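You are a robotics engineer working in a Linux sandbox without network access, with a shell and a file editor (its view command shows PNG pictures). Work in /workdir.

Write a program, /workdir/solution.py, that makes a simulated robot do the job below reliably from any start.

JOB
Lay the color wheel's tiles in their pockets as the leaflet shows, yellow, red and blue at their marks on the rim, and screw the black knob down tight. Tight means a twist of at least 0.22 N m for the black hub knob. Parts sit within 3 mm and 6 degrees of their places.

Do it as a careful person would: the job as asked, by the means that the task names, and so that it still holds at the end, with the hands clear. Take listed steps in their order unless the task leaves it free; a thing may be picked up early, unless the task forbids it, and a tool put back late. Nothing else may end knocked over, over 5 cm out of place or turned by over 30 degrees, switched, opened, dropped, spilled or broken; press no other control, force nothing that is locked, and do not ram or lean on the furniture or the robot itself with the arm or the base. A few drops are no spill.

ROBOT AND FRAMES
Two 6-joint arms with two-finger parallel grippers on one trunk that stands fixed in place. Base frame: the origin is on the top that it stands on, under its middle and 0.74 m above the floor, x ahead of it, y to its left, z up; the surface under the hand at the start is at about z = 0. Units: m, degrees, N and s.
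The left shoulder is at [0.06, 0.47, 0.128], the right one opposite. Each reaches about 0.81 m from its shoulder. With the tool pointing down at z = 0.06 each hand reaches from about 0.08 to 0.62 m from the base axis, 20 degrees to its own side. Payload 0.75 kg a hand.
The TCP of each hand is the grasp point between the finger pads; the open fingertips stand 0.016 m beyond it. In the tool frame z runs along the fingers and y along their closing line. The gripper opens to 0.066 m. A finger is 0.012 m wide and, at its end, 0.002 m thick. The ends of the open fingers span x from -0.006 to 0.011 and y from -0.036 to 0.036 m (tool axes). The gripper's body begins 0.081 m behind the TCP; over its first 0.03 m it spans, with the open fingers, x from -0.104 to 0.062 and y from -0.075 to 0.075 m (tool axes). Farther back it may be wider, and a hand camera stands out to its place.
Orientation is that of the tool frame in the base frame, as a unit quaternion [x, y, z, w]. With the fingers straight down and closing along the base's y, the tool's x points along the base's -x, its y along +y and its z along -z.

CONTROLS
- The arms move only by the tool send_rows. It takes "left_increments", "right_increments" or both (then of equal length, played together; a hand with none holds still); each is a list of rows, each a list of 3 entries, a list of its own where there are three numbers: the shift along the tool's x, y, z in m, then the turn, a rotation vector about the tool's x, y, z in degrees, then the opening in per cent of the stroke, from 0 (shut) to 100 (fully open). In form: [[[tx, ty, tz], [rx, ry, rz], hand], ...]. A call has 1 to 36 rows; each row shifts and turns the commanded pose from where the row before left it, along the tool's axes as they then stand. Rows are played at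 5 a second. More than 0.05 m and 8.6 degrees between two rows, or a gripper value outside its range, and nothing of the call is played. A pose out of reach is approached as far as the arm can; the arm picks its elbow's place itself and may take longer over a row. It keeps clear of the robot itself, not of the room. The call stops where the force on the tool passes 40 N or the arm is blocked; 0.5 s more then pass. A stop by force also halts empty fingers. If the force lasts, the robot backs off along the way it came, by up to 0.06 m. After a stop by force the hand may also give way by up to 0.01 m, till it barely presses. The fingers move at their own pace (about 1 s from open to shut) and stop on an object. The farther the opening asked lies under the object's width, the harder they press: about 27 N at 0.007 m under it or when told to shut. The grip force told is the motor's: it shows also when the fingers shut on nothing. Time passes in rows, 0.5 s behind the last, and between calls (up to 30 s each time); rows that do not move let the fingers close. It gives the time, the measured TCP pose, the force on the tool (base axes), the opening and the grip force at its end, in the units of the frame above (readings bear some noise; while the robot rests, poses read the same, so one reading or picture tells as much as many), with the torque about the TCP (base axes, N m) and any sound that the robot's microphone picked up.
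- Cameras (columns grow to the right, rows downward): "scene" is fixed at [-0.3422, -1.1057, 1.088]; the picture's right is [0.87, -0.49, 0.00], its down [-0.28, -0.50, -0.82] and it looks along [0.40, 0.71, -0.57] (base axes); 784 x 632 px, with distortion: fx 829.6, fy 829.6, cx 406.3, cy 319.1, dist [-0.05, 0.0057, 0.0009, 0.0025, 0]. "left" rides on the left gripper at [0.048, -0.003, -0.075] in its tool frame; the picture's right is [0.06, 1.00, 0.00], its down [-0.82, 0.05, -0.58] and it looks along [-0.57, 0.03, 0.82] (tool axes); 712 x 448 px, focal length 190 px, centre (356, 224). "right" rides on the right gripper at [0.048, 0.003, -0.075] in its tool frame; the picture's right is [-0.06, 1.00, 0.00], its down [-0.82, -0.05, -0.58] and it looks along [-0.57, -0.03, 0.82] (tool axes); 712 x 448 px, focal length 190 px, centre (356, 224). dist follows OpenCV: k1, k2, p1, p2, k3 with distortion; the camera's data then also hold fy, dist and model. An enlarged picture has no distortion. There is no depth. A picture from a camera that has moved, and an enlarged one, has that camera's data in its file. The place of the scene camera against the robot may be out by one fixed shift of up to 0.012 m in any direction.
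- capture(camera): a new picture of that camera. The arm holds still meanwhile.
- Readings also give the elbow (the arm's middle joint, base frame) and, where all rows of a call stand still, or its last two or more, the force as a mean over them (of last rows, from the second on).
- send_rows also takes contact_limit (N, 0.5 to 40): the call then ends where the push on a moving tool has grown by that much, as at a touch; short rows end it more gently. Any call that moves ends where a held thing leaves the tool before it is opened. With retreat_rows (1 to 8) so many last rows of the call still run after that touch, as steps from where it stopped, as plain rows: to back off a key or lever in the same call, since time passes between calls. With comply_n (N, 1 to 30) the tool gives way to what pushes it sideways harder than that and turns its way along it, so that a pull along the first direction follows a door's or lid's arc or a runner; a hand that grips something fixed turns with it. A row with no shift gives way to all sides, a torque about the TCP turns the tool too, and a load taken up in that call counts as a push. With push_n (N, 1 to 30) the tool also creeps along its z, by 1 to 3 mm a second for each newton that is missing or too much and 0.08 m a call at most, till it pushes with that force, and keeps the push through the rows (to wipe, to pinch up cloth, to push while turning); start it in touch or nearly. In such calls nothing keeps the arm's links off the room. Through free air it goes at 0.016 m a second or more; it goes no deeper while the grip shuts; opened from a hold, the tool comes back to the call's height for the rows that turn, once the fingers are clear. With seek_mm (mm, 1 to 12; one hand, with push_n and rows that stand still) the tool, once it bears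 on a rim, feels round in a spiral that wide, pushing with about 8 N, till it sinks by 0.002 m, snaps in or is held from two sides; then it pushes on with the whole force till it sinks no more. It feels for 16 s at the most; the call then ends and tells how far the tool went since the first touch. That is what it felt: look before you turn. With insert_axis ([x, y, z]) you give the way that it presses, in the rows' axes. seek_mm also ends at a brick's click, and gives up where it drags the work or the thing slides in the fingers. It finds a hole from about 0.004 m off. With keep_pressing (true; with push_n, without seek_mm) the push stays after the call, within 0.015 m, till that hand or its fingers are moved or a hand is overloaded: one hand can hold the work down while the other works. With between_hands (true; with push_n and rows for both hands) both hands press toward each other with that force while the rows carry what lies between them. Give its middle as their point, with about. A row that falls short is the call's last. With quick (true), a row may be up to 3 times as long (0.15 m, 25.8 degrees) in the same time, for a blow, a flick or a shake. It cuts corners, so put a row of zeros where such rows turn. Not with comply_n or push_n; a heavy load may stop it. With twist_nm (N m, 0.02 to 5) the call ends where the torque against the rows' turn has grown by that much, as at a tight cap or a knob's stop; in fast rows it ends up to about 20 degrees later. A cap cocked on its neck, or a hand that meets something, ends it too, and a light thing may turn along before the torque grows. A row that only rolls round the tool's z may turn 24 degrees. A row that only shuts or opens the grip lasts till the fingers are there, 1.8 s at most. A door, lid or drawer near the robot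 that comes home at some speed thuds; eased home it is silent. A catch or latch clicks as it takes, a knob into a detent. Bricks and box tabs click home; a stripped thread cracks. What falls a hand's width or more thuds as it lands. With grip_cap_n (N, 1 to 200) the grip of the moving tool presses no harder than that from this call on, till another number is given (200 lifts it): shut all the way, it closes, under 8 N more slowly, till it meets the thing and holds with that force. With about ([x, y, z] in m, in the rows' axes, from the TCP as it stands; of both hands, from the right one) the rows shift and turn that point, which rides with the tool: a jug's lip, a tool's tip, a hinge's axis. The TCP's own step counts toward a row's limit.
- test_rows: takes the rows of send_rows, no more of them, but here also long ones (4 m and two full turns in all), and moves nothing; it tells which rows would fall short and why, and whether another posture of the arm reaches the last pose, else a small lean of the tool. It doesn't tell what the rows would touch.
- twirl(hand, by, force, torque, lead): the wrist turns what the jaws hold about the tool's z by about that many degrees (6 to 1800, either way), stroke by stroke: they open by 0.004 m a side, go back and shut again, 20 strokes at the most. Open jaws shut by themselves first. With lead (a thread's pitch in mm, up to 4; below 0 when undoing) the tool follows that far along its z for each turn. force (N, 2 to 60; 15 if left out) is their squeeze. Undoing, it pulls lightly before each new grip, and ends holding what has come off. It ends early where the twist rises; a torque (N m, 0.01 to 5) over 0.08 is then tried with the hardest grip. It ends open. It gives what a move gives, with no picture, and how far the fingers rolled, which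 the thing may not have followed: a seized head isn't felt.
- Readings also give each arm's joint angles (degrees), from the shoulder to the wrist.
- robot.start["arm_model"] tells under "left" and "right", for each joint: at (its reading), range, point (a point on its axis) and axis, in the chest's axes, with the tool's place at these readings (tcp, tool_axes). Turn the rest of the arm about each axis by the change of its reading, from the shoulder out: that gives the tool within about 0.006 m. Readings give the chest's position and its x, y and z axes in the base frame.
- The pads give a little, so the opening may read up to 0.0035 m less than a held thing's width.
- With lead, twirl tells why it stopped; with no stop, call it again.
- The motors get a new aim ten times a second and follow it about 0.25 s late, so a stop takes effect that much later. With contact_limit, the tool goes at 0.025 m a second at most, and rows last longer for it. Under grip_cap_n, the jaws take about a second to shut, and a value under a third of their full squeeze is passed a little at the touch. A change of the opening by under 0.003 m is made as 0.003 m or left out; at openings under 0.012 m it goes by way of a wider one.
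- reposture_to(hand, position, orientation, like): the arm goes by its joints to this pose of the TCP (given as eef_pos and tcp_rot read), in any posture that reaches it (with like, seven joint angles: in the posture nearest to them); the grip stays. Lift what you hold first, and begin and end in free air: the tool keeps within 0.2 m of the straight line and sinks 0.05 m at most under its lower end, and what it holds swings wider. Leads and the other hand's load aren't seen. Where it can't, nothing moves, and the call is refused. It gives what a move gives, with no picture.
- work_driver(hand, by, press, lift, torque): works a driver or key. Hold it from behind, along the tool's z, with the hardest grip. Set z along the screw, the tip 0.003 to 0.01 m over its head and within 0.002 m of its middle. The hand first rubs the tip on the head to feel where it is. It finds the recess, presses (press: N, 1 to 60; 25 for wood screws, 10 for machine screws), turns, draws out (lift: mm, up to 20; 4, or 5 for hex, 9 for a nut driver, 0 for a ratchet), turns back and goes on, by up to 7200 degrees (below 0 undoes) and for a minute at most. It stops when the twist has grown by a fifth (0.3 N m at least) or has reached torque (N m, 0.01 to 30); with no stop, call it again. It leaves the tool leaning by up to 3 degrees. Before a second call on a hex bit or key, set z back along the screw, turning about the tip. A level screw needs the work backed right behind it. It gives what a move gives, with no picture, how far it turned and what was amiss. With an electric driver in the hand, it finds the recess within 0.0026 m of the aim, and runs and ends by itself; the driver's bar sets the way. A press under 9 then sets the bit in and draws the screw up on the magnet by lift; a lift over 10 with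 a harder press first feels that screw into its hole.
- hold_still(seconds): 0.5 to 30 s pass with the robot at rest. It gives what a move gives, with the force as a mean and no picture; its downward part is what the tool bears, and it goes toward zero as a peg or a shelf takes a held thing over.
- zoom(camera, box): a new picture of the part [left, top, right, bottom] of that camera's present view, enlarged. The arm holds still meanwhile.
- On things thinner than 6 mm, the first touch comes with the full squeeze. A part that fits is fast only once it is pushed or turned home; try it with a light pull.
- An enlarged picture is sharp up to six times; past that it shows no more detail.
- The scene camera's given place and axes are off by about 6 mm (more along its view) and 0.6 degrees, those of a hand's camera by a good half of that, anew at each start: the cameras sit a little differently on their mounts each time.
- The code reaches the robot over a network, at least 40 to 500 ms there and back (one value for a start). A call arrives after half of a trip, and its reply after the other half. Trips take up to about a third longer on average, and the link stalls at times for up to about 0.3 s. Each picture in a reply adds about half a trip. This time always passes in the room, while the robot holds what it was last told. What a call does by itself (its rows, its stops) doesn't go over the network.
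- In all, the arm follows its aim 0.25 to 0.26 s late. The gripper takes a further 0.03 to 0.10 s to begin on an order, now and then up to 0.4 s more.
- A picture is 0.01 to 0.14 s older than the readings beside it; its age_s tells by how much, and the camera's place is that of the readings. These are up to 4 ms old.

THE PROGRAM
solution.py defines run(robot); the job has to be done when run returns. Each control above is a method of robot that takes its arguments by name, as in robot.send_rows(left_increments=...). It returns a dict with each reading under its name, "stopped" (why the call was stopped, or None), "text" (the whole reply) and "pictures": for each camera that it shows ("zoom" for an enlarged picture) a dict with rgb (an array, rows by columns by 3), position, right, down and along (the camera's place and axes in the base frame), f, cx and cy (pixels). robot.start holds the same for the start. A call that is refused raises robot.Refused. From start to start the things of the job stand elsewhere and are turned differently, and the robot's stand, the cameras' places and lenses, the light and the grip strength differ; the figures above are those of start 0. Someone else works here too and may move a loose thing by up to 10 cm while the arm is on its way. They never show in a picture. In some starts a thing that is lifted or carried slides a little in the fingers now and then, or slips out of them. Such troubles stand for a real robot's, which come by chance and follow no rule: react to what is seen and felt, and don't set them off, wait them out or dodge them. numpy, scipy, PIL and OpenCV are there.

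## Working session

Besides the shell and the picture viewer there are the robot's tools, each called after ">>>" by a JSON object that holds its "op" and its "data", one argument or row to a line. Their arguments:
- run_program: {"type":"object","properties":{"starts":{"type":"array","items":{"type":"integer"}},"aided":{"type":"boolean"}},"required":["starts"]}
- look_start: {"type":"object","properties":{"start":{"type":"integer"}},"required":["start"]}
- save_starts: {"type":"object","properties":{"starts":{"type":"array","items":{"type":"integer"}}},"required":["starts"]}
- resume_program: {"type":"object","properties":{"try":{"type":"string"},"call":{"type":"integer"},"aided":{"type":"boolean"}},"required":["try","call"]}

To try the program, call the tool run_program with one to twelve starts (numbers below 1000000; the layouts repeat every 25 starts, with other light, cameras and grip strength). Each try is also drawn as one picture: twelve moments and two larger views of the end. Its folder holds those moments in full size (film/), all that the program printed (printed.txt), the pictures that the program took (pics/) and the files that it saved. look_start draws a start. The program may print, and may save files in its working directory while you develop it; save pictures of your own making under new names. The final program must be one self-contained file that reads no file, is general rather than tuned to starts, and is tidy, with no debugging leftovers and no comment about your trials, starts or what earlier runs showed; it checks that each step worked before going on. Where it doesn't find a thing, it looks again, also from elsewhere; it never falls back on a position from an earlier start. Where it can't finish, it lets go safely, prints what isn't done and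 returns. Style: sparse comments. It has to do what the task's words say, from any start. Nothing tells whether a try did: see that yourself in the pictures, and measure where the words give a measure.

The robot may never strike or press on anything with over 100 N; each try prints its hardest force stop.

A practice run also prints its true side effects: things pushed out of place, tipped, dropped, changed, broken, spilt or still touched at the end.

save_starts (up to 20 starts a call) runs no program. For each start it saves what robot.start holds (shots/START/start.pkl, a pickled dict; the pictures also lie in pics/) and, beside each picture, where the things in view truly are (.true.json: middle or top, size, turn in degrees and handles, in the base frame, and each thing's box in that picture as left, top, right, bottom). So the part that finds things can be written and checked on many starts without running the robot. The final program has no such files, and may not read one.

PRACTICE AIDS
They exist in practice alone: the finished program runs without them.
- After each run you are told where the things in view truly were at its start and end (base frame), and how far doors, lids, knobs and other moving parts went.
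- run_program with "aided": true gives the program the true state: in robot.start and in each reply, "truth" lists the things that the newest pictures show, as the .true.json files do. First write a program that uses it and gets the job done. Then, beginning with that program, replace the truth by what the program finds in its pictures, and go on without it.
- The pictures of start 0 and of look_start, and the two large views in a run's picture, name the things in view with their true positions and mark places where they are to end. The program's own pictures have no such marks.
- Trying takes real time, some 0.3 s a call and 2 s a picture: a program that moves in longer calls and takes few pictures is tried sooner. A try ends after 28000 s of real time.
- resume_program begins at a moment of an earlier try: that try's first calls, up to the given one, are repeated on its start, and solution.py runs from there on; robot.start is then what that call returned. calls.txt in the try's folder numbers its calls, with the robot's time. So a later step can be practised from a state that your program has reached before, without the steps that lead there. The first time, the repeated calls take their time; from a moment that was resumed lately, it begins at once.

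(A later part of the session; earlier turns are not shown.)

```bash
cd /workdir && cat src/p3.py
```

```text
class View:
    """A hand camera's picture and the arm's posture when it was taken."""

    def __init__(self, arm, picture):
        self.arm, self.width, self.masks = arm, arm.width, {}
        self.rgb = picture["rgb"].astype(np.float32)
        self.f, self.centre = picture["f"], np.array([picture["cx"], picture["cy"]]) - 0.5
        self.q = arm.inverse(camera_frame(picture) @ invert(arm.nominal_mount))

    @property
    def tool(self):
        return self.arm.pose(self.q)

    @property
    def camera(self):
        return self.tool @ self.arm.mount

    def pixels(self, points):
        """Pixels of points given in the camera's frame."""
        uv = self.centre + self.f * points[..., :2] / np.maximum(points[..., 2:], 1e-4)
        return np.clip(uv, -9000, 9000)

    def project(self, points, pose=np.eye(4)):
        return self.pixels(transform(invert(self.camera) @ pose, points))

    def ground(self, pixel, z):
        """The point at height z that a pixel shows, if it is seen steeply enough."""
        camera = self.camera
        ray = camera[:3, :3] @ np.r_[(pixel - self.centre) / self.f, 1]
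        if -ray[2] < 0.4 * np.linalg.norm(ray):
            return None
        return camera[:3, 3] + ray * (z - camera[2, 3]) / ray[2]

    def fingers(self, points, side):
        return (points + [0, self.width / 2, 0]) * [1, side, 1]

    @cached_property
    def free(self):
        """1 where the hand does not cover the picture."""
        covered = np.zeros(self.rgb.shape[:2], np.uint8)
        covered[340:] = 1
        to_camera = invert(self.arm.mount)
        for side in (-1, 1):
            for part in (FINGER_EDGES.reshape(-1, 3), KNUCKLE):
                uv = self.pixels(transform(to_camera, self.fingers(part, side)))
                uv = np.vstack([uv, [uv[-1, 0], 500], [uv[0, 0], 500]])
                cv2.fillPoly(covered, [np.int32(np.round(uv))], 1)
        return 1 - cv2.dilate(covered, np.ones((7, 7), np.uint8))

    def clear_of(self, parts, pegs_only=False):
        """1 where neither the hand nor any of these (part, pose) pairs covers the picture."""
        covered, to_camera = np.zeros_like(self.free), invert(self.camera)
        for part, pose in parts:
            seen = to_camera @ pose
            handle = np.int32(np.round(self.pixels(transform(seen, part.handle))))
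            cv2.fillConvexPoly(covered, cv2.convexHull(handle), 1)
            for z in () if pegs_only else part.layers:
                uv = self.pixels(transform(seen, part.outline + z * UP))
                cv2.fillPoly(covered, [np.int32(np.round(uv))], 1)
        return self.free & (1 - cv2.dilate(covered, np.ones((5, 5), np.uint8)))

    @cached_property
    def light(self):
        grey = self.rgb.mean(2)
        return grey / np.median(grey[:150])

    @cached_property
    def white(self):
        return np.log(self.rgb.min(2) + 20)

    @cached_property
    def chroma(self):
        """Hue and colourfulness of each pixel, as a vector."""
        rgb = cv2.GaussianBlur(self.rgb, (0, 0), 0.7) * self.arm.balance.astype(np.float32)
        r, g, b = np.moveaxis(3 * rgb / (rgb.sum(2, keepdims=True) + 20), 2, 0)
        return np.dstack([r - (g + b) / 2, 0.866 * (g - b)])

    @cached_property
    def wood(self):
        return np.clip(likeness(self.chroma, WOOD_HUE), -0.05, 0.25) / 0.25

    def shows(self, colour):
        """1 where the picture has this colour."""
        if colour not in self.masks:
            low, high, plain, glaring = HUES[colour]
            least = np.interp(self.rgb.max(2), [195, 230], [plain, glaring])
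            a, b = np.moveaxis(self.chroma, 2, 0)
            hue = np.arctan2(b, a) / DEG
            self.masks[colour] = np.uint8((hue > low) & (hue < high) & (np.hypot(a, b) > least))
        return self.masks[colour]


def white_balance(view):
    """The gains that make the table grey."""
    uv = view.project(grid((0.3, 0.15), 0.3, 0.01, 0))
    table = sample(view.rgb, uv)[sample(view.free, uv, False) > 0]
    grey = np.median(table / (table.mean(1, keepdims=True) + 1), axis=0)
    return grey.mean() / grey


def likeness(chroma, hue):
    c, s = np.float32(np.cos(hue * DEG)), np.float32(np.sin(hue * DEG))
    return chroma[..., 0] * c + chroma[..., 1] * s - np.abs(chroma[..., 1] * c - chroma[..., 0] * s)


def sample(image, uv, smooth=True):
    maps = np.float32(uv).reshape(len(uv), -1, 2)
    values = cv2.remap(image, maps, None, cv2.INTER_LINEAR if smooth else cv2.INTER_NEAREST)
    return values.reshape(uv.shape[:-1] + image.shape[2:])


def grid(centre, half, cell, z):
    steps = np.arange(-round(half / cell), round(half / cell) + 1) * cell
    x, y = np.meshgrid(centre[0] + steps, centre[1] + steps)
    return np.dstack([x, y, np.full_like(x, z)])


class Edges:
    """Points on a thing's edges, followed across the edge in a picture."""

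    def __init__(self, view, seen, points, outward, free, span, along=None):
        along = np.cross(UP, outward) if along is None else along
        local = transform(seen, points)
        uv = view.pixels(local)
        height, width = view.rgb.shape[:2]
        keep = (uv > 4).all(1) & (uv < [width - 5, height - 5]).all(1) & (local[:, 2] > 0.01)
        keep[keep] = free[np.int32(uv[keep, 1] + 0.5), np.int32(uv[keep, 0] + 0.5)] > 0
        self.uv, local = uv[keep], local[keep]
        slope = seen[:2, :3] - (local[:, :2] / local[:, 2:])[:, :, None] * seen[2, :3]
        slope *= view.f / local[:, 2:, None]
        tangent = np.einsum("nij,nj->ni", slope, along[keep])
        normal = tangent[:, ::-1] * [-1, 1] / (np.linalg.norm(tangent, axis=1)[:, None] + 1e-9)
        gain = np.einsum("ni,nij->nj", normal, slope)
        sign = np.sign((gain * outward[keep]).sum(1))[:, None]
        self.normal, self.gain = normal * sign, gain * sign
        self.jacobian = np.hstack([self.gain, np.cross(points[keep], self.gain)])
        self.steps = search_steps(span)

    def profile(self, image, shift=0.0):
        offsets = self.steps + np.reshape(shift, (-1, 1))
        return sample(image, self.uv[:, None] + offsets[..., None] * self.normal[:, None])

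    def fall(self, image, shift=0.0):
        return sum(weight * (self.profile(image, shift - reach) - self.profile(image, shift + reach))
                   for reach, weight in ((0.5, 0.5), (1.0, 0.25)))

    def falling(self, image, least=0.04):
        return [(self.jacobian, self.fall(image) / least, 1.0)] if len(self.uv) else []


def search_steps(span):
    return np.arange(-span - 1, span + 1.01, 0.5)


def peaks(contrast, weight, span):
    """In pixels, where each row's likeliest peak of contrast lies; nan where it is under 1."""
    steps = search_steps(span)
    a, b, c = contrast[:, :-2], contrast[:, 1:-1], contrast[:, 2:]
    score = (contrast * weight)[:, 1:-1] * (b >= a) * (b >= c)
    at = np.arange(len(score)), np.argmax(score * np.exp(-0.5 * (steps[1:-1] / span) ** 2), 1)
    fine = 0.25 * (a[at] - c[at]) / np.minimum(a[at] - 2 * b[at] + c[at], -1e-6)
    return np.where(score[at] > 1, steps[at[1] + 1] + fine, np.nan)


@dataclass
class Fit:
    pose: np.ndarray
    tried: int = 0  # edge points in view
    agreed: int = 0  # those that the picture bears out
    information: np.ndarray = None

    @property
    def share(self):
        return self.agreed / max(self.tried, 1)


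def likeliest(measure, prior, sigma, span):
    """Of many poses scattered about the prior, the one whose edges lie on most contrast."""
    found = measure(prior, span)
    if not found:
        return prior
    jacobian = np.vstack([part[0] for part in found]) * sigma
    score = np.vstack([np.clip(contrast * weight, 0, 5) for _, contrast, weight in found])
    score = np.pad(cv2.GaussianBlur(score, (0, 0), 1.0, sigmaY=0.01), ((0, 0), (1, 1)))
    random, best = np.random.default_rng(0), np.zeros((1, 6))
    for scatter, keep in ((1.3, 60), (0.5, 30), (0.2, 1)):
        trials = np.vstack([best, np.resize(best, (2400, 6)) + scatter * random.normal(size=(2400, 6))])
        at = np.clip(np.int32(2 * (trials @ jacobian.T + span) + 3.5), 0, score.shape[1] - 1)
        total = score[np.arange(len(score)), at].sum(1) - 2 * (trials ** 2).sum(1)
        best = trials[np.argsort(-total)[:keep]]
    return prior @ nudge(best[0] * sigma)


def fit_edges(measure, prior, sigma, spans, start=None):
    """Moves a pose till the edges that measure(pose, span) looks for match the picture."""
    fit = Fit(prior if start is None else start)
    for span in spans:
        found = measure(fit.pose, span)
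        if not found:
            return Fit(fit.pose)
        jacobian = np.vstack([part[0] for part in found])
        offsets = np.concatenate([peaks(*part[1:], span) for part in found])
        valid = ~np.isnan(offsets)
        jacobian, offsets = jacobian[valid], offsets[valid]
        drift, step = difference(prior, fit.pose), np.zeros(6)
        for scale in np.maximum(0.45, span * np.array([0.6, 0.35, 0.2, 0.2])):
            weights = 1 / (1 + ((offsets - jacobian @ step) / scale) ** 2) / max(0.6, scale) ** 2
            information = (jacobian.T * weights) @ jacobian
            step = np.linalg.solve(information + np.diag(sigma ** -2.0),
                                   jacobian.T @ (weights * offsets) - drift / sigma ** 2)
        agreed = int((np.abs(offsets - jacobian @ step) < 1).sum())
        fit = Fit(fit.pose @ nudge(step), len(valid), agreed, information)
    return fit


def fit_mount(views):
    """Finds where the camera sits on the hand from the outline of the fingers."""
    nominal = views[0].arm.nominal_mount
    to_camera = invert(nominal)
    shares = [np.linspace(0.2, 0.95, 14), np.linspace(0.2, 0.8, 5), np.linspace(0.03, 0.8, 16)]
    line = np.vstack([a + s[:, None] * (b - a) for (a, b), s in zip(FINGER_EDGES, shares)])
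    along = np.repeat(np.diff(FINGER_EDGES, axis=1)[:, 0], [len(s) for s in shares], 0)
    outward = np.repeat([[1, 0, 0.3], [0, -1, 0], [0, -1, 0]], [len(s) for s in shares], 0)
    darks = [-np.log(view.rgb.max(2) + 40) for view in views]

    def measure(pose, span):
        found = []
        for view, dark in zip(views, darks):
            for side in (-1, 1):
                out, on = ((v * [1, side, 1]) @ nominal[:3, :3] for v in (outward, along))
                points = transform(to_camera, view.fingers(line, side))
                found += Edges(view, pose, points, out, np.ones_like(dark), span, on).falling(dark, 0.06)
        return found

    sigma = np.r_[[4 * MM] * 3, [0.35 * DEG] * 3]
    starts = [nudge(6 * MM * np.r_[axis, 0, 0, 0]) for axis in (np.zeros(3), *np.eye(3), *-np.eye(3))]
    fits = [fit_edges(measure, np.eye(4), sigma, (14, 10, 7, 4, 3, 2, 2), start) for start in starts]
    best = max(fits, key=lambda fit: fit.agreed)
    return Fit(nominal @ invert(best.pose), best.tried, best.agreed)


@lru_cache(None)
def tile_corners(ring):
    inner, outer, peg = RINGS[ring]
    arcs = []
    for radius, way in ((outer, 1), (inner, -1)):
        half = 30 * DEG - np.arcsin(TILE_GAP / radius)
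        arcs.append(radius * directions(way * np.linspace(-half, half, 2 + int(half * radius / 0.002))))
    sides = [np.linspace(a[-1], b[0], 20)[1:-1] for a, b in (arcs, arcs[::-1])]
    return np.vstack([arcs[0], sides[0], arcs[1], sides[1]]) - [peg, 0, 0]


@lru_cache(None)
def tile_edge(ring):
    corners = tile_corners(ring)
    along = np.roll(corners, -1, 0) - corners
    outward = np.cross(along, UP) / np.linalg.norm(along, axis=1)[:, None]
    return corners + along / 2 + TILE_TOP * UP, outward


def measure_tile(view, seen, tile, free, span, sunk, place=np.eye(4)):
    """Looks for a tile's outline: that of its top and side, or of the top alone if it is sunk."""
    points, outward = tile_edge(tile.ring)
    edges = Edges(view, seen, transform(place, points), outward @ place[:3, :3].T, free, span)
    if not len(edges.uv):
        return []
    inward = view.pixels(transform(seen @ place, 0.6 * points + 0.4 * TILE_TOP * UP))
    inward = inward[(sample(free, inward, False) > 0) & (sample(view.shows(tile.colour), inward, False) > 0)]
    if len(inward) < 4:
        return [(edges.jacobian, 0 * edges.fall(view.light), 0.0)]
    face, tint = (np.median(sample(image, inward), axis=0) for image in (view.rgb, view.chroma))
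    level = np.linalg.norm(face) + 20

    def tinted(shift):
        chroma = edges.profile(view.chroma, shift)
        along, across = chroma @ tint / (tint @ tint), chroma @ [tint[1], -tint[0]] / (tint @ tint)
        return np.clip(1.4 * np.minimum(along, 2.2 - along) - 1.3 * np.abs(across), 0, 1)

    def contrast(shift):
        return np.sqrt(np.linalg.norm(edges.fall(view.rgb, shift), axis=2) / level) / 0.1

    if sunk:
        unlike = np.linalg.norm(edges.profile(view.rgb, -2.0) - face, axis=2) / level
        return [(edges.jacobian, contrast(0.0), tinted(-2.5) / (1 + (unlike / 0.25) ** 2))]
    side = np.maximum(0, -TILE_TOP * edges.gain @ place[:3, 2])
    lit = np.clip(2 * np.linalg.norm(edges.profile(view.rgb, side - 1.8), axis=2) / level - 0.5, 0, 1)
    weight = tinted(-2.0) * (0.15 + 0.45 * lit + 0.4 * tinted(side - 1.8)) * (1 - 0.5 * tinted(side + 2))
    return [(edges.jacobian, 0.4 * contrast(0.0) + 0.6 * contrast(side), weight)]


def fit_tile(views, tile, prior, sigma, span=8, sunk=False):
    def measure(pose, span):
        return [part for view, camera in zip(views, cameras) for part in measure_tile(
            view, camera @ pose, tile, view.clear_of([(tile, pose)], pegs_only=True), span, sunk)]

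    cameras = [invert(view.camera) for view in views]
    return fit_edges(measure, prior, sigma, (3, 2, 2), likeliest(measure, prior, sigma, span))


@lru_cache(None)
def tile_stencils(ring):
    """A tile at each 10 degrees in 2 mm cells: positive inside, negative in a band around."""
    stencils = []
    for angle in np.arange(36) * 10 * DEG:
        inside = np.zeros((67, 67), np.uint8)
        corners = (tile_corners(ring) @ rot_z(angle).T)[:, :2] / 0.002 + 33
        cv2.fillPoly(inside, [np.int32(np.round(corners * 16))], 1, shift=4)
        band = cv2.dilate(inside, cv2.getStructuringElement(cv2.MORPH_ELLIPSE, (9, 9))) - inside
        stencils.append(np.float32(inside / inside.sum() - band / band.sum()) / 2)
    return stencils


def tile_guesses(view, colour, rings, z, free):
    """For each patch of this colour, the likeliest (score, ring, pose) of a tile lying at z."""
    shown = view.shows(colour) & free
    signed = np.float32((2.0 * shown - 1) * free)
    _, _, stats, middles = cv2.connectedComponentsWithStats(np.uint8(shown))
    for area, middle in zip(stats[1:, 4], middles[1:]):
        spot = view.ground(middle, z + 0.006) if area > 40 else None
        if spot is None or area * (transform(invert(view.camera), spot)[2] / view.f) ** 2 < 2e-4:
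            continue
        cells = grid(spot, 0.096, 0.002, z + 0.006)
        patch, guesses = sample(signed, view.project(cells)), []
        for ring in rings:
            peaks = [cv2.minMaxLoc(cv2.matchTemplate(patch, stencil, cv2.TM_CCORR))[1::2]
                     for stencil in tile_stencils(ring)]
            for k, (score, (i, j)) in enumerate(peaks):
                if score >= max(peaks[k - 1][0], peaks[(k + 1) % 36][0], 0.35):
                    guesses.append((score, ring, flat(*cells[j + 33, i + 33, :2], z, k * 10 * DEG)))
        guesses.sort(key=lambda guess: -guess[0])
        yield [guess for guess in guesses[:4] if guess[0] > guesses[0][0] - 0.15]


def silhouette(points, outward, section, eye):
    """Moves each point to that corner of the (outward, z) section which the eye sees outermost."""
    section = np.array(section)
    ahead = ((eye - points) * outward).sum(1)
    corner = section[np.argmax((section[:, 0] - ahead[:, None]) / (eye[2] - section[:, 1]), 1)]
    return points + outward * corner[:, :1] + UP * corner[:, 1:]


@lru_cache(None)
def rib_lines():
    points, outward = [], []
    for sector in np.arange(6) * 60 * DEG:
        spoke, across = directions(sector + DEG * np.array([30, 120]))
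        radii = np.r_[np.linspace(23, 43, 4), np.linspace(59, 78, 4), np.linspace(94, 112, 4)] * MM
        for side in (-1, 1):
            points.append(radii[:, None] * spoke)
            outward.append(np.tile(side * across, (len(radii), 1)))
            for radius, half in zip(RIB_RADII, (20, 24)):
                rays = directions(sector + np.linspace(-half, half, 8) * DEG)
                points.append(radius * rays)
                outward.append(side * rays)
    return np.vstack(points), np.vstack(outward)


def fit_board(view, prior, sigma, spans, laid=(), others=()):
    """Fits the ribs, the rim and the tiles laid; others are (part, pose) pairs in the way."""
    ribs, rib_sides = rib_lines()
    rays = directions(np.arange(180) * 2 * DEG)
    camera, dark = invert(view.camera), -view.light

    def measure(pose, span):
        seen = camera @ pose
        eye = invert(seen)[:3, 3]
        lying = [(tile, pose @ tile.seat) for tile in laid]
        free = view.clear_of(lying + list(others))
        rib = silhouette(ribs, rib_sides, [(0.0015, FLOOR), (0.0015, 0.0228), (0.0003, RIB_TOP)], eye)
        hub = silhouette(HUB_RADIUS * rays[::10], rays[::10],
                         [(0, FLOOR), (0, 0.0235), (-0.002, 0.0262)], eye)
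        wall = silhouette(BOARD_RADIUS * rays, rays, [(0, 0), (0, RIM_TOP)], eye)
        rim = np.vstack([BOARD_RADIUS * rays, RIM_RADIUS * rays]) + RIM_TOP * UP
        found = []
        for points, outward, image in ((np.vstack([rib, hub]), np.vstack([rib_sides, rays[::10]]), dark),
                                       (wall, rays, view.wood / 4),
                                       (rim, np.vstack([rays, -rays]), view.light)):
            found += Edges(view, seen, points, outward, free, span).falling(image)
        if len(laid) > 6:
            free = view.clear_of(lying, pegs_only=True) & view.clear_of(others)
            for tile in laid:
                found += measure_tile(view, seen, tile, free, span, True, tile.seat)
        return found

    return fit_edges(measure, prior, sigma, spans)


def mark_scores(view, pose, yaws):
    """How well the rim's three marks show for each further turn of the board."""
    total = 0
    for colour in MARKS:
        angles = yaws[:, None] + (SECTORS[colour] + np.linspace(-5, 5, 5)) * DEG
        points = np.stack([r * directions(angles) for r in (0.125, 0.130, 0.135)], 1) + RIM_TOP * UP
        shown = np.float32(view.shows(colour) * view.free)
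        total = total + sample(shown, view.project(points, pose)).mean((1, 2))
    return total


def find_board(view, rough=False, laid=(), others=()):
    """Searches the whole picture for the board; rough allows for a camera some degrees askew."""
    cells = grid((0.35, 0.15), 0.44, 0.004, RIM_TOP)
    radius = np.linalg.norm(grid((0, 0), 0.168, 0.004, 0), axis=2)
    rim, around = np.float32(np.abs(radius - 0.129) < 0.008), np.float32(np.abs(radius - 0.156) < 0.012)
    free, pivot, guesses = np.float32(view.free), frame(None, view.tool[:3, 3]), []
    for lean in [(x, y, 0) for x in (-4, 0, 4) for y in (-4, 0, 4)] if rough else [(0, 0, 0)]:
        askew = pivot @ frame(rot(DEG * np.array(lean))) @ invert(pivot)
        uv = view.project(cells, askew)
        wood, valid = sample(view.wood * free, uv), sample(free, uv)
        inner, outer = (cv2.filter2D(wood, -1, ring, borderType=0)
                        / (cv2.filter2D(valid, -1, ring, borderType=0) + 0.2 * ring.sum())
                        for ring in (rim, around))
        _, score, _, (i, j) = cv2.minMaxLoc(inner - outer)
        guesses.append((score, askew @ flat(*cells[j, i, :2])))
    best = None
    for _, pose in sorted(guesses, key=lambda guess: -guess[0])[:4]:
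        yaws = np.arange(180) * 2 * DEG
        pose = pose @ flat(0, 0, 0, yaws[np.argmax(mark_scores(view, pose, yaws))])
        sigma = spread(20, 10, 5, 10) if rough else spread(20, 1.5, 0.3, 10)
        fit = fit_board(view, pose, sigma, (12, 8, 6, 4, 3, 2, 2), laid, others)
        marks = mark_scores(view, fit.pose, np.arange(6) * 60 * DEG)
        if fit.share > 0.55 and fit.agreed > 100 and marks[0] >= max(0.5, marks.max()):
            best = fit if best is None or fit.agreed > best.agreed else best
    return best


@dataclass
class Leaflet:
    """The standing leaflet: the middle of its foot, x pointing behind it."""
    pose: np.ndarray
    half: float
    lean: float = 22 * DEG

    def distance(self, points):
        x, y, z = transform(invert(self.pose), points).T
        lean = self.lean - 2 * DEG
        gaps = np.array([z * np.sin(lean) - x * np.cos(lean), x - WALL - 0.03,
                         np.abs(y) - self.half, z - LEAFLET_HEIGHT])
        return np.linalg.norm(np.maximum(gaps, 0), axis=0) + np.minimum(gaps.max(0), 0)


def white_step(view, pose, points, inward):
    """For each row of points, how much whiter the picture is on their inward side."""
    total = 0
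    for reach in (0.002, 0.005):
        a, b = (view.project(points + side * reach * np.array(inward), pose) for side in (1, -1))
        step = np.clip(sample(view.white, a) - sample(view.white, b), -0.25, 0.25)
        total = total + (step * sample(view.free, a, False) * sample(view.free, b, False)).mean(-1)
    return total / 2


def foot_scores(view, pose, xs, half):
    x, y = np.meshgrid(xs, np.linspace(-half, half, 50), indexing="ij")
    return white_step(view, pose, np.dstack([x, y, 0 * x]), (1, 0, 0))


def side_scores(view, pose, ys, lean, side):
    y, up = np.meshgrid(ys, np.linspace(0.005, 0.13, 25), indexing="ij")
    return white_step(view, pose, np.dstack([up * np.sin(lean), y, up * np.cos(lean)]), (0, -side, 0))


def find_leaflet(view, board):
    """Finds the white sheet's foot behind the board, and then its two sides."""
    xs, ys, leans = np.arange(0.13, 0.32, 0.002), np.arange(0.08, 0.36, 0.002), np.arange(12, 38) * DEG
    frames = [flat(*board[:2, 3], 0, yaw * DEG) for yaw in np.arange(-15, 15.1, 0.5)]
    scores = np.array([foot_scores(view, pose, xs, 0.22) for pose in frames])
    print('foot %.2f' % scores.max())  #D
    if scores.max() < 0.08:
        return None
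    i, j = np.unravel_index(scores.argmax(), scores.shape)
    foot = frames[i] @ flat(xs[j], 0)
    scores = np.array([[side_scores(view, foot, side * ys, lean, side) for side in (1, -1)] for lean in leans])
    k = scores.max(2).sum(1).argmax()
    left, right = np.where(scores[k].max(1) > 0.08, ys[scores[k].argmax(1)], 0.3)
    lean = leans[k] if scores[k].max(1).min() > 0.08 else Leaflet.lean
    print('leaflet', foot[:2, 3] / MM, '%.1f' % (yaw_of(foot) / DEG), '%.3f %.3f %.0f' % (left, right, lean / DEG), scores[k].max(1) * 100)  #D
    return Leaflet(foot @ flat(0, (left - right) / 2), (left + right) / 2, lean)


def shift_leaflet(view, leaflet, side):
    """The leaflet moved to where this picture has its corner on that side."""
    shifts, pose = np.arange(-0.024, 0.025, 0.002), leaflet.pose
    scores = foot_scores(view, pose @ flat(0, side * (leaflet.half - 0.06)), shifts, 0.06)
    print('shift x %.0f %.2f' % (shifts[scores.argmax()] / MM, scores.max()), end=' ')  #D
    pose = pose @ flat(shifts[scores.argmax()] if scores.max() > 0.1 else 0, 0)
    scores = side_scores(view, pose, side * leaflet.half + shifts, leaflet.lean, side)
    print('y %.0f %.2f' % (shifts[scores.argmax()] / MM, scores.max()))  #D
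    pose = pose @ flat(0, shifts[scores.argmax()] if scores.max() > 0.1 else 0)
    return Leaflet(pose, leaflet.half, leaflet.lean)


def fit_knob(views, prior, sigma, span):
    """Fits the dark outline of the knob's flange and head."""
    rays = directions(np.arange(48) * 7.5 * DEG)
    bodies = ((FLANGE_RADIUS, 0, FLANGE_TOP), (HEAD_RADIUS, HEAD_BOTTOM, KNOB_TOP - 0.001),
              (0.009, FLANGE_TOP, HEAD_BOTTOM))

    def measure(pose, span):
        found = []
        for view in views:
            seen = invert(view.camera) @ pose
            eye = invert(seen)[:3, 3]
            for body in bodies[:2]:
                radius, low, high = body
                points = silhouette(radius * rays, rays, [(0, low), (0, high)], eye)
                alone = np.ones(len(rays), bool)
                for other, *heights in set(bodies) - {body}:
                    for z in np.linspace(*heights, 4):
                        crossing = points + (eye - points) * ((z - points[:, 2:]) / (eye[2] - points[:, 2:]))
                        alone &= np.hypot(crossing[:, 0], crossing[:, 1]) > other + 0.001
                edges = Edges(view, seen, points[alone], rays[alone], view.free, span)
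                found += edges.falling(-np.log(view.rgb.max(2) + 40), 0.06)
        return found

    return fit_edges(measure, prior, sigma, (3, 2, 2), likeliest(measure, prior, sigma, span))


def knob_guesses(view, z, free):
    """Poses of a knob standing at z under each dark patch of about its size."""
    grey = cv2.GaussianBlur(view.rgb.max(2), (0, 0), 1)
    size = 2 * int(0.035 * view.f / (view.camera[2, 3] - z)) + 1
    around = cv2.morphologyEx(grey, cv2.MORPH_CLOSE, np.ones((2 * size + 1,) * 2, np.uint8))
    dark = np.uint8((grey < 0.6 * around) & (np.linalg.norm(view.chroma, axis=2) < 0.3)) & free
    dark = cv2.morphologyEx(dark, cv2.MORPH_OPEN, np.ones((5, 5), np.uint8))
    _, _, stats, middles = cv2.connectedComponentsWithStats(dark)
    for area, middle in zip(stats[1:, 4], middles[1:]):
        spot = view.ground(middle, z + 0.014)
        if spot is not None and 6e-4 < area * (transform(invert(view.camera), spot)[2] / view.f) ** 2 < 4e-3:
            yield flat(spot[0], spot[1], z)


def calibrate(arm, sightings, board=None):
    """Fits the arm's errors, and the board's pose unless given, to (view, seen, information)."""
    sigma = np.r_[[3 * DEG] * 6, 20 * MM, 20 * MM, 4 * MM, [0.7 * MM] * 3, [0.3 * DEG] * 3]
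    noise = np.diag(spread(0.3, 0.5, 0.06, 0.06) ** 2)
    roots = [np.linalg.cholesky(np.linalg.inv(4 * np.linalg.inv(information) + noise)).T
             for _, _, information in sightings]

    def misses(x):
        pose = flat(x[15], x[16], 0, x[17]) if board is None else board
        return [difference(arm.pose(view.q, x[:15]) @ arm.mount @ seen, pose)
                for view, seen, _ in sightings]

    def residuals(x):
        return np.concatenate([x[:15] / sigma] + [root @ miss for root, miss in zip(roots, misses(x))])

    first = sightings[0][0].camera @ sightings[0][1]
    start = np.r_[arm.errors, first[:2, 3], yaw_of(first)][:18 if board is None else 15]
    x = least_squares(residuals, start, loss="soft_l1", f_scale=2, x_scale=0.01).x
    arm.errors = x[:15]
    worst = [np.linalg.norm(root @ miss) for root, miss in zip(roots, misses(x))]
    return (flat(x[15], x[16], 0, x[17]) if board is None else board), np.array(worst)
```

```bash
cd /workdir && sed -n 1,360p src/p4.py
```

```text
class Part:
    """A loose part: where it was seen, how well, and the grasps that failed on it."""

    def __init__(self):
        self.pose, self.rating, self.failed = None, 0.0, []


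class Tile(Part):
    grip_point = (0.003, 0.0275)  # the peg's x in the tool, the TCP's height on it
    opening, thickness = 0.030, (0.006, 0.015)
    hover, entry, bevel, home = 0.009, 0.003, 0.0038, 0.0016  # heights over the pocket's floor
    handle, layers = circles(PEG_RADIUS, (TILE_TOP, PEG_TOP)), (0.003, 0.0055, TILE_TOP)

    def __init__(self, ring, colour):
        super().__init__()
        self.ring, self.colour, self.name = ring, colour, f"{ring} {colour} tile"
        self.pocket = flat(0, 0, 0, SECTORS[colour] * DEG) @ flat(RINGS[ring][2], 0, FLOOR)
        self.outline = tile_corners(ring)
        self.seat = None  # its pose on the board, once it is laid

    def fit(self, views, prior, sigma, span=8, sunk=False):
        return fit_tile(views, self, prior, sigma, span, sunk)

    def overhang(self, miss):
        """How far a pose that misses the pocket by this much puts an edge over its wall."""
        points, outward = tile_edge(self.ring)
        return (((miss[:3] + np.cross(miss[3:] * UP, points)) * outward).sum(1)).max()


class Knob(Part):
    name = "knob"
    grip_point = (0.0, 0.034)
    opening, thickness = 0.046, (0.023, 0.033)
    hover, entry, bevel, home = 0.014, 0.006, 0.003, 0.003
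    pocket = flat(0, 0, THREAD_TOP)
    outline, layers = circles(FLANGE_RADIUS, [0], 24), (0, FLANGE_TOP)
    handle = circles(HEAD_RADIUS, (FLANGE_TOP, KNOB_TOP))

    def fit(self, views, prior, sigma, span=8, sunk=False):
        return fit_knob(views, prior, np.r_[sigma[:5], 1e-4], span)

    def overhang(self, miss):
        return np.hypot(miss[0], miss[1])


@lru_cache(None)
def hand_points():
    points = []
    for z, half in HAND_SECTIONS.items():
        ring = np.array([(x, y, z) for x, y in half] + [(x, -y, z) for x, y in half[::-1]])
        points += [ring + share * (np.roll(ring, -1, 0) - ring) for share in (0, 1 / 3, 2 / 3)]
    return np.vstack(points)


class Job:
    def __init__(self, robot):
        self.arms = [Arm(robot, "left"), Arm(robot, "right")]
        self.active = None
        self.tiles = [Tile(ring, colour) for ring in RINGS for colour in SECTORS]
        self.knob, self.tight = Knob(), False
        self.board = None
        self.blocked = []  # outlines on the table where a part would not go down
        self.expect_leaflet(Leaflet(flat(0.46, 0), 1.0))

    def expect_leaflet(self, leaflet):
        for arm in self.arms:
            arm.leaflet = leaflet

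    @property
    def laid(self):
        return [tile for tile in self.tiles if tile.seat is not None]

    def nearest_arm(self, point):
        return min(self.arms, key=lambda arm: np.linalg.norm(point - arm.shoulder))

    def by_pots(self, pose):
        return pose[1, 3] < self.board[1, 3] - POTS

    # Moving about

    def clearance(self, arm, pose):
        """The distance from the hand and its load to the leaflet, the wall, the trunk or the arm's foot."""
        points = hand_points()
        if arm.part is not None:
            points = np.vstack([points, transform(arm.held, arm.part.outline)])
        points = transform(pose, points)
        wall = arm.leaflet.pose[0, 3] + WALL - points[:, 0]
        trunk = np.hypot(points[:, 0] + 0.01, points[:, 1]) - TRUNK_RADIUS
        foot = np.linalg.norm((points - arm.shoulder)[:, :2], axis=1) - FOOT_RADIUS
        return np.min([arm.leaflet.distance(points), wall, trunk, foot])

    def routes(self, arm, a, b):
        """Ways from a to b as lists of (share of the wrist's turn, point), simplest first."""
        leaflet = arm.leaflet.pose

        def exits(point):
            aside = point + [0, 0.025 * np.sign(point[1] - leaflet[1, 3]), 0]
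            back = [min(0, leaflet[0, 3] - 0.13 - point[0]), 0, 0]
            radial = (point - arm.shoulder) * [1, 1, 0]
            if np.linalg.norm(radial) < 0.24:
                return [[], [point + radial * (0.28 / np.linalg.norm(radial) - 1)]]
            return [[], [point + back], [aside, aside + back]] if back[0] else [[]]

        hub = np.r_[arm.shoulder[:2] + [0.24, -0.25 * arm.shoulder[1]], (a[2] + b[2]) / 2]
        routes = []
        for out in exits(a):
            for home in exits(b):
                first, last = ([a] + out)[-1], ([b] + home)[-1]
                for middle in ([], [(0.5, (first + last) / 2 - [0.08, 0, 0])], [(1, first)], [(0, last)],
                               [(0.5, hub)], [(0, hub), (1, hub)]):
                    routes.append([(0, p) for p in out] + middle + [(1, p) for p in home[::-1]])
        return sorted(routes, key=len)

    def travel(self, arm, goal, floor, width=None, step=0.045):
        """Goes to goal, no lower than floor on the way and clear of what stands tall."""
        if self.active not in (None, arm):
            self.park(self.active)
        self.active = arm
        end = arm.joints(goal)
        if arm.slack(end) < -3 * DEG or self.clearance(arm, goal) < -0.005:
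            raise Trouble(f"the place is out of the {arm.side} arm's reach")
        first, last = arm.lifted(arm.q, floor), arm.lifted(end, floor)
        ends = [(arm.pose(q), self.clearance(arm, arm.pose(q))) for q in (first, last)]

        def margin(q):
            pose = arm.pose(q)
            need = min(0.04, *(room - 0.002 + 0.25 * np.linalg.norm((pose - near)[:3, 3]) for near, room in ends))
            return min(self.clearance(arm, pose) - need, arm.slack(q) + 3 * DEG)

        best = (-np.inf, None)
        for route in self.routes(arm, *(pose[:3, 3] for pose, _ in ends)):
            stops = [first] + [arm.blend(first, last, s, p) for s, p in route] + [last]
            path = [arm.lifted(q, floor) for p, n in zip(stops, stops[1:]) for q in [p] + arm.line(p, n, step)]
            best = max(best, (min(map(margin, path)), path), key=lambda item: item[0])
            if best[0] >= 0:
                break
        if best[0] < 0: print('tight route %.1f' % (best[0] / MM), [round(e[1] / MM) for e in ends])  #D
        arm.follow(arm.line(arm.q, first, 0.015) + best[1] + arm.line(last, end, 0.015), width)

    def park(self, arm):
        self.active = None
        self.travel(arm, frame(DOWN, arm.shoulder * [1, 0.95, 0] + [0.24, 0, 0.2]), 0.11, WIDE)
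        self.active = None

    def look_at(self, arm, point, height, yaw=None, lean=0):
        """A picture of a point from about this height, as nearly from above as can be."""
        yaw = yaw_of(arm.pose() @ frame(DOWN)) if yaw is None else yaw
        toward = np.arctan2(*(arm.shoulder - point)[1::-1])
        options = [(abs(tilt - lean) + 0.15 * abs(turn) + 0.05 * abs(side), tilt, turn, side)
                   for tilt in (0, 15, 30, 45, 60) for turn in range(-180, 180, 20)
                   for side in (range(-180, 180, 45) if tilt else [0])]
        for _, tilt, turn, side in sorted(options):
            tip = rot(tilt * DEG * directions(np.array(toward + (side + 90) * DEG)))
            pose = (frame(tip @ rot_z(yaw + turn * DEG) @ DOWN, point)
                    @ flat(0.075 * height - 0.042, 0, -height))
            if (arm.slack(arm.joints(pose)) > 4 * DEG and self.clearance(arm, pose) > 0.025
                    and pose[2, 3] > CLEAR + 0.02 + 0.0005 * tilt):
                try:
                    self.travel(arm, pose, min(0.11, pose[2, 3] - 0.03), None if arm.part else WIDE)
                except Trouble:
                    arm.anchor()
                return arm.look()
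        return None

    # Looking

    def calibrate(self, arm):
        """Learns the camera's mount and the arm's errors, and at first the board's place."""
        known, side = self.board, np.sign(arm.shoulder[1])
        views, fit = [], None
        for x, y in ((0.3, 0.2), (0.3, 0.0), (0.3, 0.4), (0.45, 0.2), (0.15, 0.2), (0.3, -0.2)):
            point = np.array([x, y, 0]) if known is None or views else known[:3, 3]
            view = self.look_at(arm, point, 0.26, yaw=0.0 if known is None else -side * 60 * DEG)
            if view is None:
                continue
            views.append(view)
            arm.mount = fit_mount(views[-3:]).pose
            if len(views) == 1:
                arm.balance = white_balance(view)
            fit = find_board(view, rough=True)
            if fit:
                break
        if not fit:
            raise Trouble("the board was not found")
        sightings = [(view, invert(view.camera) @ fit.pose, fit.information)]
        self.board, _ = calibrate(arm, sightings, known)
        if known is None:
            self.expect_leaflet(Leaflet(flat(self.board[0, 3] + 0.14, self.board[1, 3]), 0.31))
        facing = np.arctan2(*(self.board[:3, 3] - arm.shoulder)[1::-1])
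        plan = ((-120, 0.16, 45), (-60, 0.11, 0), (0, 0.22, 30), (60, 0.11, 0), (120, 0.13, 0), (30, 0.3, 45))
        for turn, height, lean in plan:
            view = self.look_at(arm, self.board[:3, 3] + RIM_TOP * UP, height, facing + turn * DEG, lean)
            view = view or self.look_at(arm, self.board[:3, 3], 0.3, facing + turn * DEG, lean)
            fit = view and find_board(view, rough=len(sightings) < 4)
            if fit:
                views.append(view)
                sightings.append((view, invert(view.camera) @ fit.pose, fit.information))
                self.board, misses = calibrate(arm, sightings, known)
                print('cal', arm.side, view.n, view.q / DEG, '%.2f %d' % (fit.share, fit.agreed), misses)  #D
        mount = fit_mount(views[:4])
        arm.mount = mount.pose
        self.board, misses = calibrate(arm, sightings, known)
        print('CAL %.2f' % mount.share, arm.errors[:6] / DEG, arm.errors[6:12] / MM, self.board[:2, 3] / MM, yaw_of(self.board) / DEG, misses)  #D
        return views[0]

    def hidden(self, view, point):
        return view.arm.leaflet.distance(np.linspace(point + 0.02 * UP, view.camera[:3, 3], 30)).min() < 0

    def guesses(self, view, colour, rings, z):
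        """Poses of tiles of this colour, patch by patch, that are neither laid nor on the leaflet."""
        free = view.clear_of([(tile, self.board @ tile.seat) for tile in self.laid if tile.colour == colour])
        for guesses in tile_guesses(view, colour, rings, z, free):
            yield [guess for guess in guesses if not self.hidden(view, guess[2][:3, 3])]

    def on_table(self, pose):
        return BOARD_RADIUS < np.linalg.norm((pose - self.board)[:2, 3]) < 0.65 and pose[2, 3] < 0.004

    def note_tiles(self, view):
        """Notes the tiles that lie flat on the table, where this picture shows them best so far."""
        for colour in SECTORS:
            wanted = {tile.ring: tile for tile in self.tiles if tile.colour == colour and tile.seat is None}
            for guesses in self.guesses(view, colour, tuple(wanted), 0.0) if wanted else ():
                found = []
                for score, ring, pose in guesses:
                    offset = pose[:3, 3] - view.camera[:3, 3]
                    slant = np.arctan2(np.hypot(*offset[:2]), -offset[2])
                    if slant < 56 * DEG and score > 0.55 and self.on_table(pose):
                        fit = wanted[ring].fit([view], pose, spread(6, 1, 0.2, 10))
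                        if fit.share > 0.8 and fit.tried > 0.6 * len(tile_corners(ring)):
                            rating = 2 * fit.share + score - np.linalg.norm(offset) - 0.2 * slant
                            found.append((rating, wanted[ring], fit.pose))
                if found:
                    rating, tile, pose = max(found, key=lambda item: item[0])
                    if rating > tile.rating:
                        tile.pose, tile.rating = levelled(pose), rating

    def note_knob(self, view):
        for pose in knob_guesses(view, 0, view.free):
            if self.on_table(pose) and not self.hidden(view, pose[:3, 3]):
                fit = self.knob.fit([view], pose, spread(8, 1, 0.2, 0))
                rating = 2 * fit.share - np.linalg.norm((pose - view.camera)[:3, 3])
                if fit.share > .6: print('knob?', view.n, fit.pose[:3, 3] / MM, '%.2f %d' % (fit.share, fit.tried))  #D
                if fit.share > 0.75 and fit.tried > 30 and rating > self.knob.rating:
                    self.knob.pose, self.knob.rating = levelled(fit.pose), rating

    def note(self, view):
        if view is not None:
            self.note_tiles(view)
            self.note_knob(view)

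    def survey(self, arm, shift=0.0):
        y = 0.4 + shift if arm.side == "left" else -0.1 - shift
        for x in (0.55, 0.35, 0.16):
            point = np.array([x, y + (x - 0.35) * (0.5 if arm.side == "left" else -0.4), 0])
            self.note(self.look_at(arm, point, 0.25, np.pi if shift else 0.0))

    def sweep(self, parts, shifts):
        """Surveys the table from one place after another till these parts are found."""
        for shift in shifts:
            for arm in self.arms:
                if any(part.pose is None for part in parts):
                    self.survey(arm, shift)

    def find_fallen(self, part, views):
        """Finds a part that lies askew or on the board, from two pictures."""
        best = Fit(None)
        for view in views:
            for z in np.arange(0.004, 0.04, 0.008):
                if part is self.knob:
                    poses = list(knob_guesses(view, z, view.free))
                else:
                    poses = [guess[2] for guesses in self.guesses(view, part.colour, (part.ring,), z)
                             for guess in guesses[:2]]
                for pose in poses:
                    fit = part.fit(views, pose, spread(5, 5, 7, 10), 12)
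                    fit = part.fit(views, fit.pose, spread(2, 2, 4, 4))
                    if fit.share > 0.7 and fit.agreed > max(best.agreed, 0.9 * len(part.outline)):
                        best = fit
        if best.pose is not None: print(' fallen %.2f %d' % (best.share, best.tried), best.pose[:3, 3] / MM, tilt_of(best.pose) / DEG)  #D
        if best.pose is not None:
            part.pose = best.pose

    def search(self, part):
        """Looks for a part where it was last, then on the board, then all over the table."""
        places = [self.board] if part.pose is None else [part.pose, self.board]
        part.pose, part.rating = None, 0.0
        for place in places:
            point, views = place[:3, 3] * [1, 1, 0], []
            arm = self.nearest_arm(point)
            for height, lean in ((0.18, 0), (0.16, 30)):
                yaw = yaw_of(arm.pose() @ frame(DOWN)) + np.pi * len(views)
                view = self.look_at(arm, point, height, yaw, lean) or self.look_at(arm, point, 0.3, yaw)
                print(' search', view and view.n)  #D
                self.note(view)
                views += [view] if view else []
            if part.pose is not None: print(' flat %.2f' % part.fit(views, part.pose, spread(2, 1, 0.2, 2)).share)  #D
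            if part.pose is None or part.fit(views, part.pose, spread(2, 1, 0.2, 2)).share < 0.85:
                self.find_fallen(part, views)
            if part.pose is not None:
                return
        self.sweep([part], (0.0, -0.35, 0.1))
        if part.pose is None:
            raise Trouble(f"the {part.name} was not found")

    def track_board(self, view, others=()):
        """The board's pose as this picture has it."""
        fit = fit_board(view, self.board, spread(3, 1, 0.15, 1.5), (5, 3, 2, 2), self.laid, others)
        self.dbg = fit, difference(self.board, fit.pose)  #D
        if fit.share < 0.55 or fit.agreed < 40:
            print(' board? %.2f %d' % (fit.share, fit.tried), view.n)  #D
            fit = find_board(view, False, self.laid, others)
            if not fit:
                self.regain_board(view.arm)
                raise Trouble("the board was lost from view")
        self.board = levelled(fit.pose)
        return fit.pose

    def regain_board(self, arm):
        for yaw in (0, 120, -120):
            view = self.look_at(arm, self.board[:3, 3], 0.26, yaw * DEG)
            if view is not None:
                load = [(arm.part, view.tool @ arm.held)] if arm.part else []
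                fit = find_board(view, False, self.laid, load)
                print(' regain', view.n, fit and (fit.share, difference(self.board, fit.pose) * DEVU))  #D
                if fit:
                    self.board = levelled(fit.pose)
                    return

    def find_held(self, view, arm, first, sunk):
        """The held part's pose in the tool, or None; it may have slid or turned in the fingers."""
        part, felt = arm.part, view.tool @ arm.held
        sigma = spread(1.5, 1.5, 1.5, 4) if first else spread(1, 0.8, 2.5 if sunk else 0.8, 4)
        fit = part.fit([view], felt, sigma, 7, sunk)
        for turn in (0, 25, -25, 50, -50, 75, -75):
            if fit.share > (0.6 if turn else 0.85):
                break
            wide = part.fit([view], felt @ flat(0, 0, 0, turn * DEG), spread(3, 2, 3, 12), 14, sunk)
            print('  wide %.2f %.2f' % (fit.share, wide.share), difference(felt, wide.pose) * DEVU)  #D
            if wide.share > max(fit.share + 0.15, 0.7) and wide.agreed > fit.agreed + 4:
                fit, first = wide, not sunk
        self.dbg2 = fit, difference(felt, fit.pose)  #D
        if fit.share < 0.5:
            return None
        if first:
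            arm.held = invert(view.tool) @ fit.pose
        return invert(view.tool) @ fit.pose

    def seat_of(self, tile, view, board):
        """The tile's pose on the board if this picture shows it in its pocket."""
        pocket = board @ tile.pocket
        fit = tile.fit([view], pocket, spread(1.5, 0.3, 0.2, 2.5), 5, sunk=True)
        miss = difference(pocket, fit.pose)
        print(' seat', tile.name, view.n, '%.2f %d' % (fit.share, fit.tried), miss * DEVU, '%.1f' % (tile.overhang(miss) / MM))  #D
        if fit.share > 0.6 and tile.overhang(miss) < 1.3 * MM:
            return tile.pocket @ flat(*miss[:2], 0, miss[5])
        return None

    def is_seated(self, tile, arm):
        """Checks a tile from where the hand stands, and if in doubt from other sides."""
        for turn in (0, 180, 90):
```

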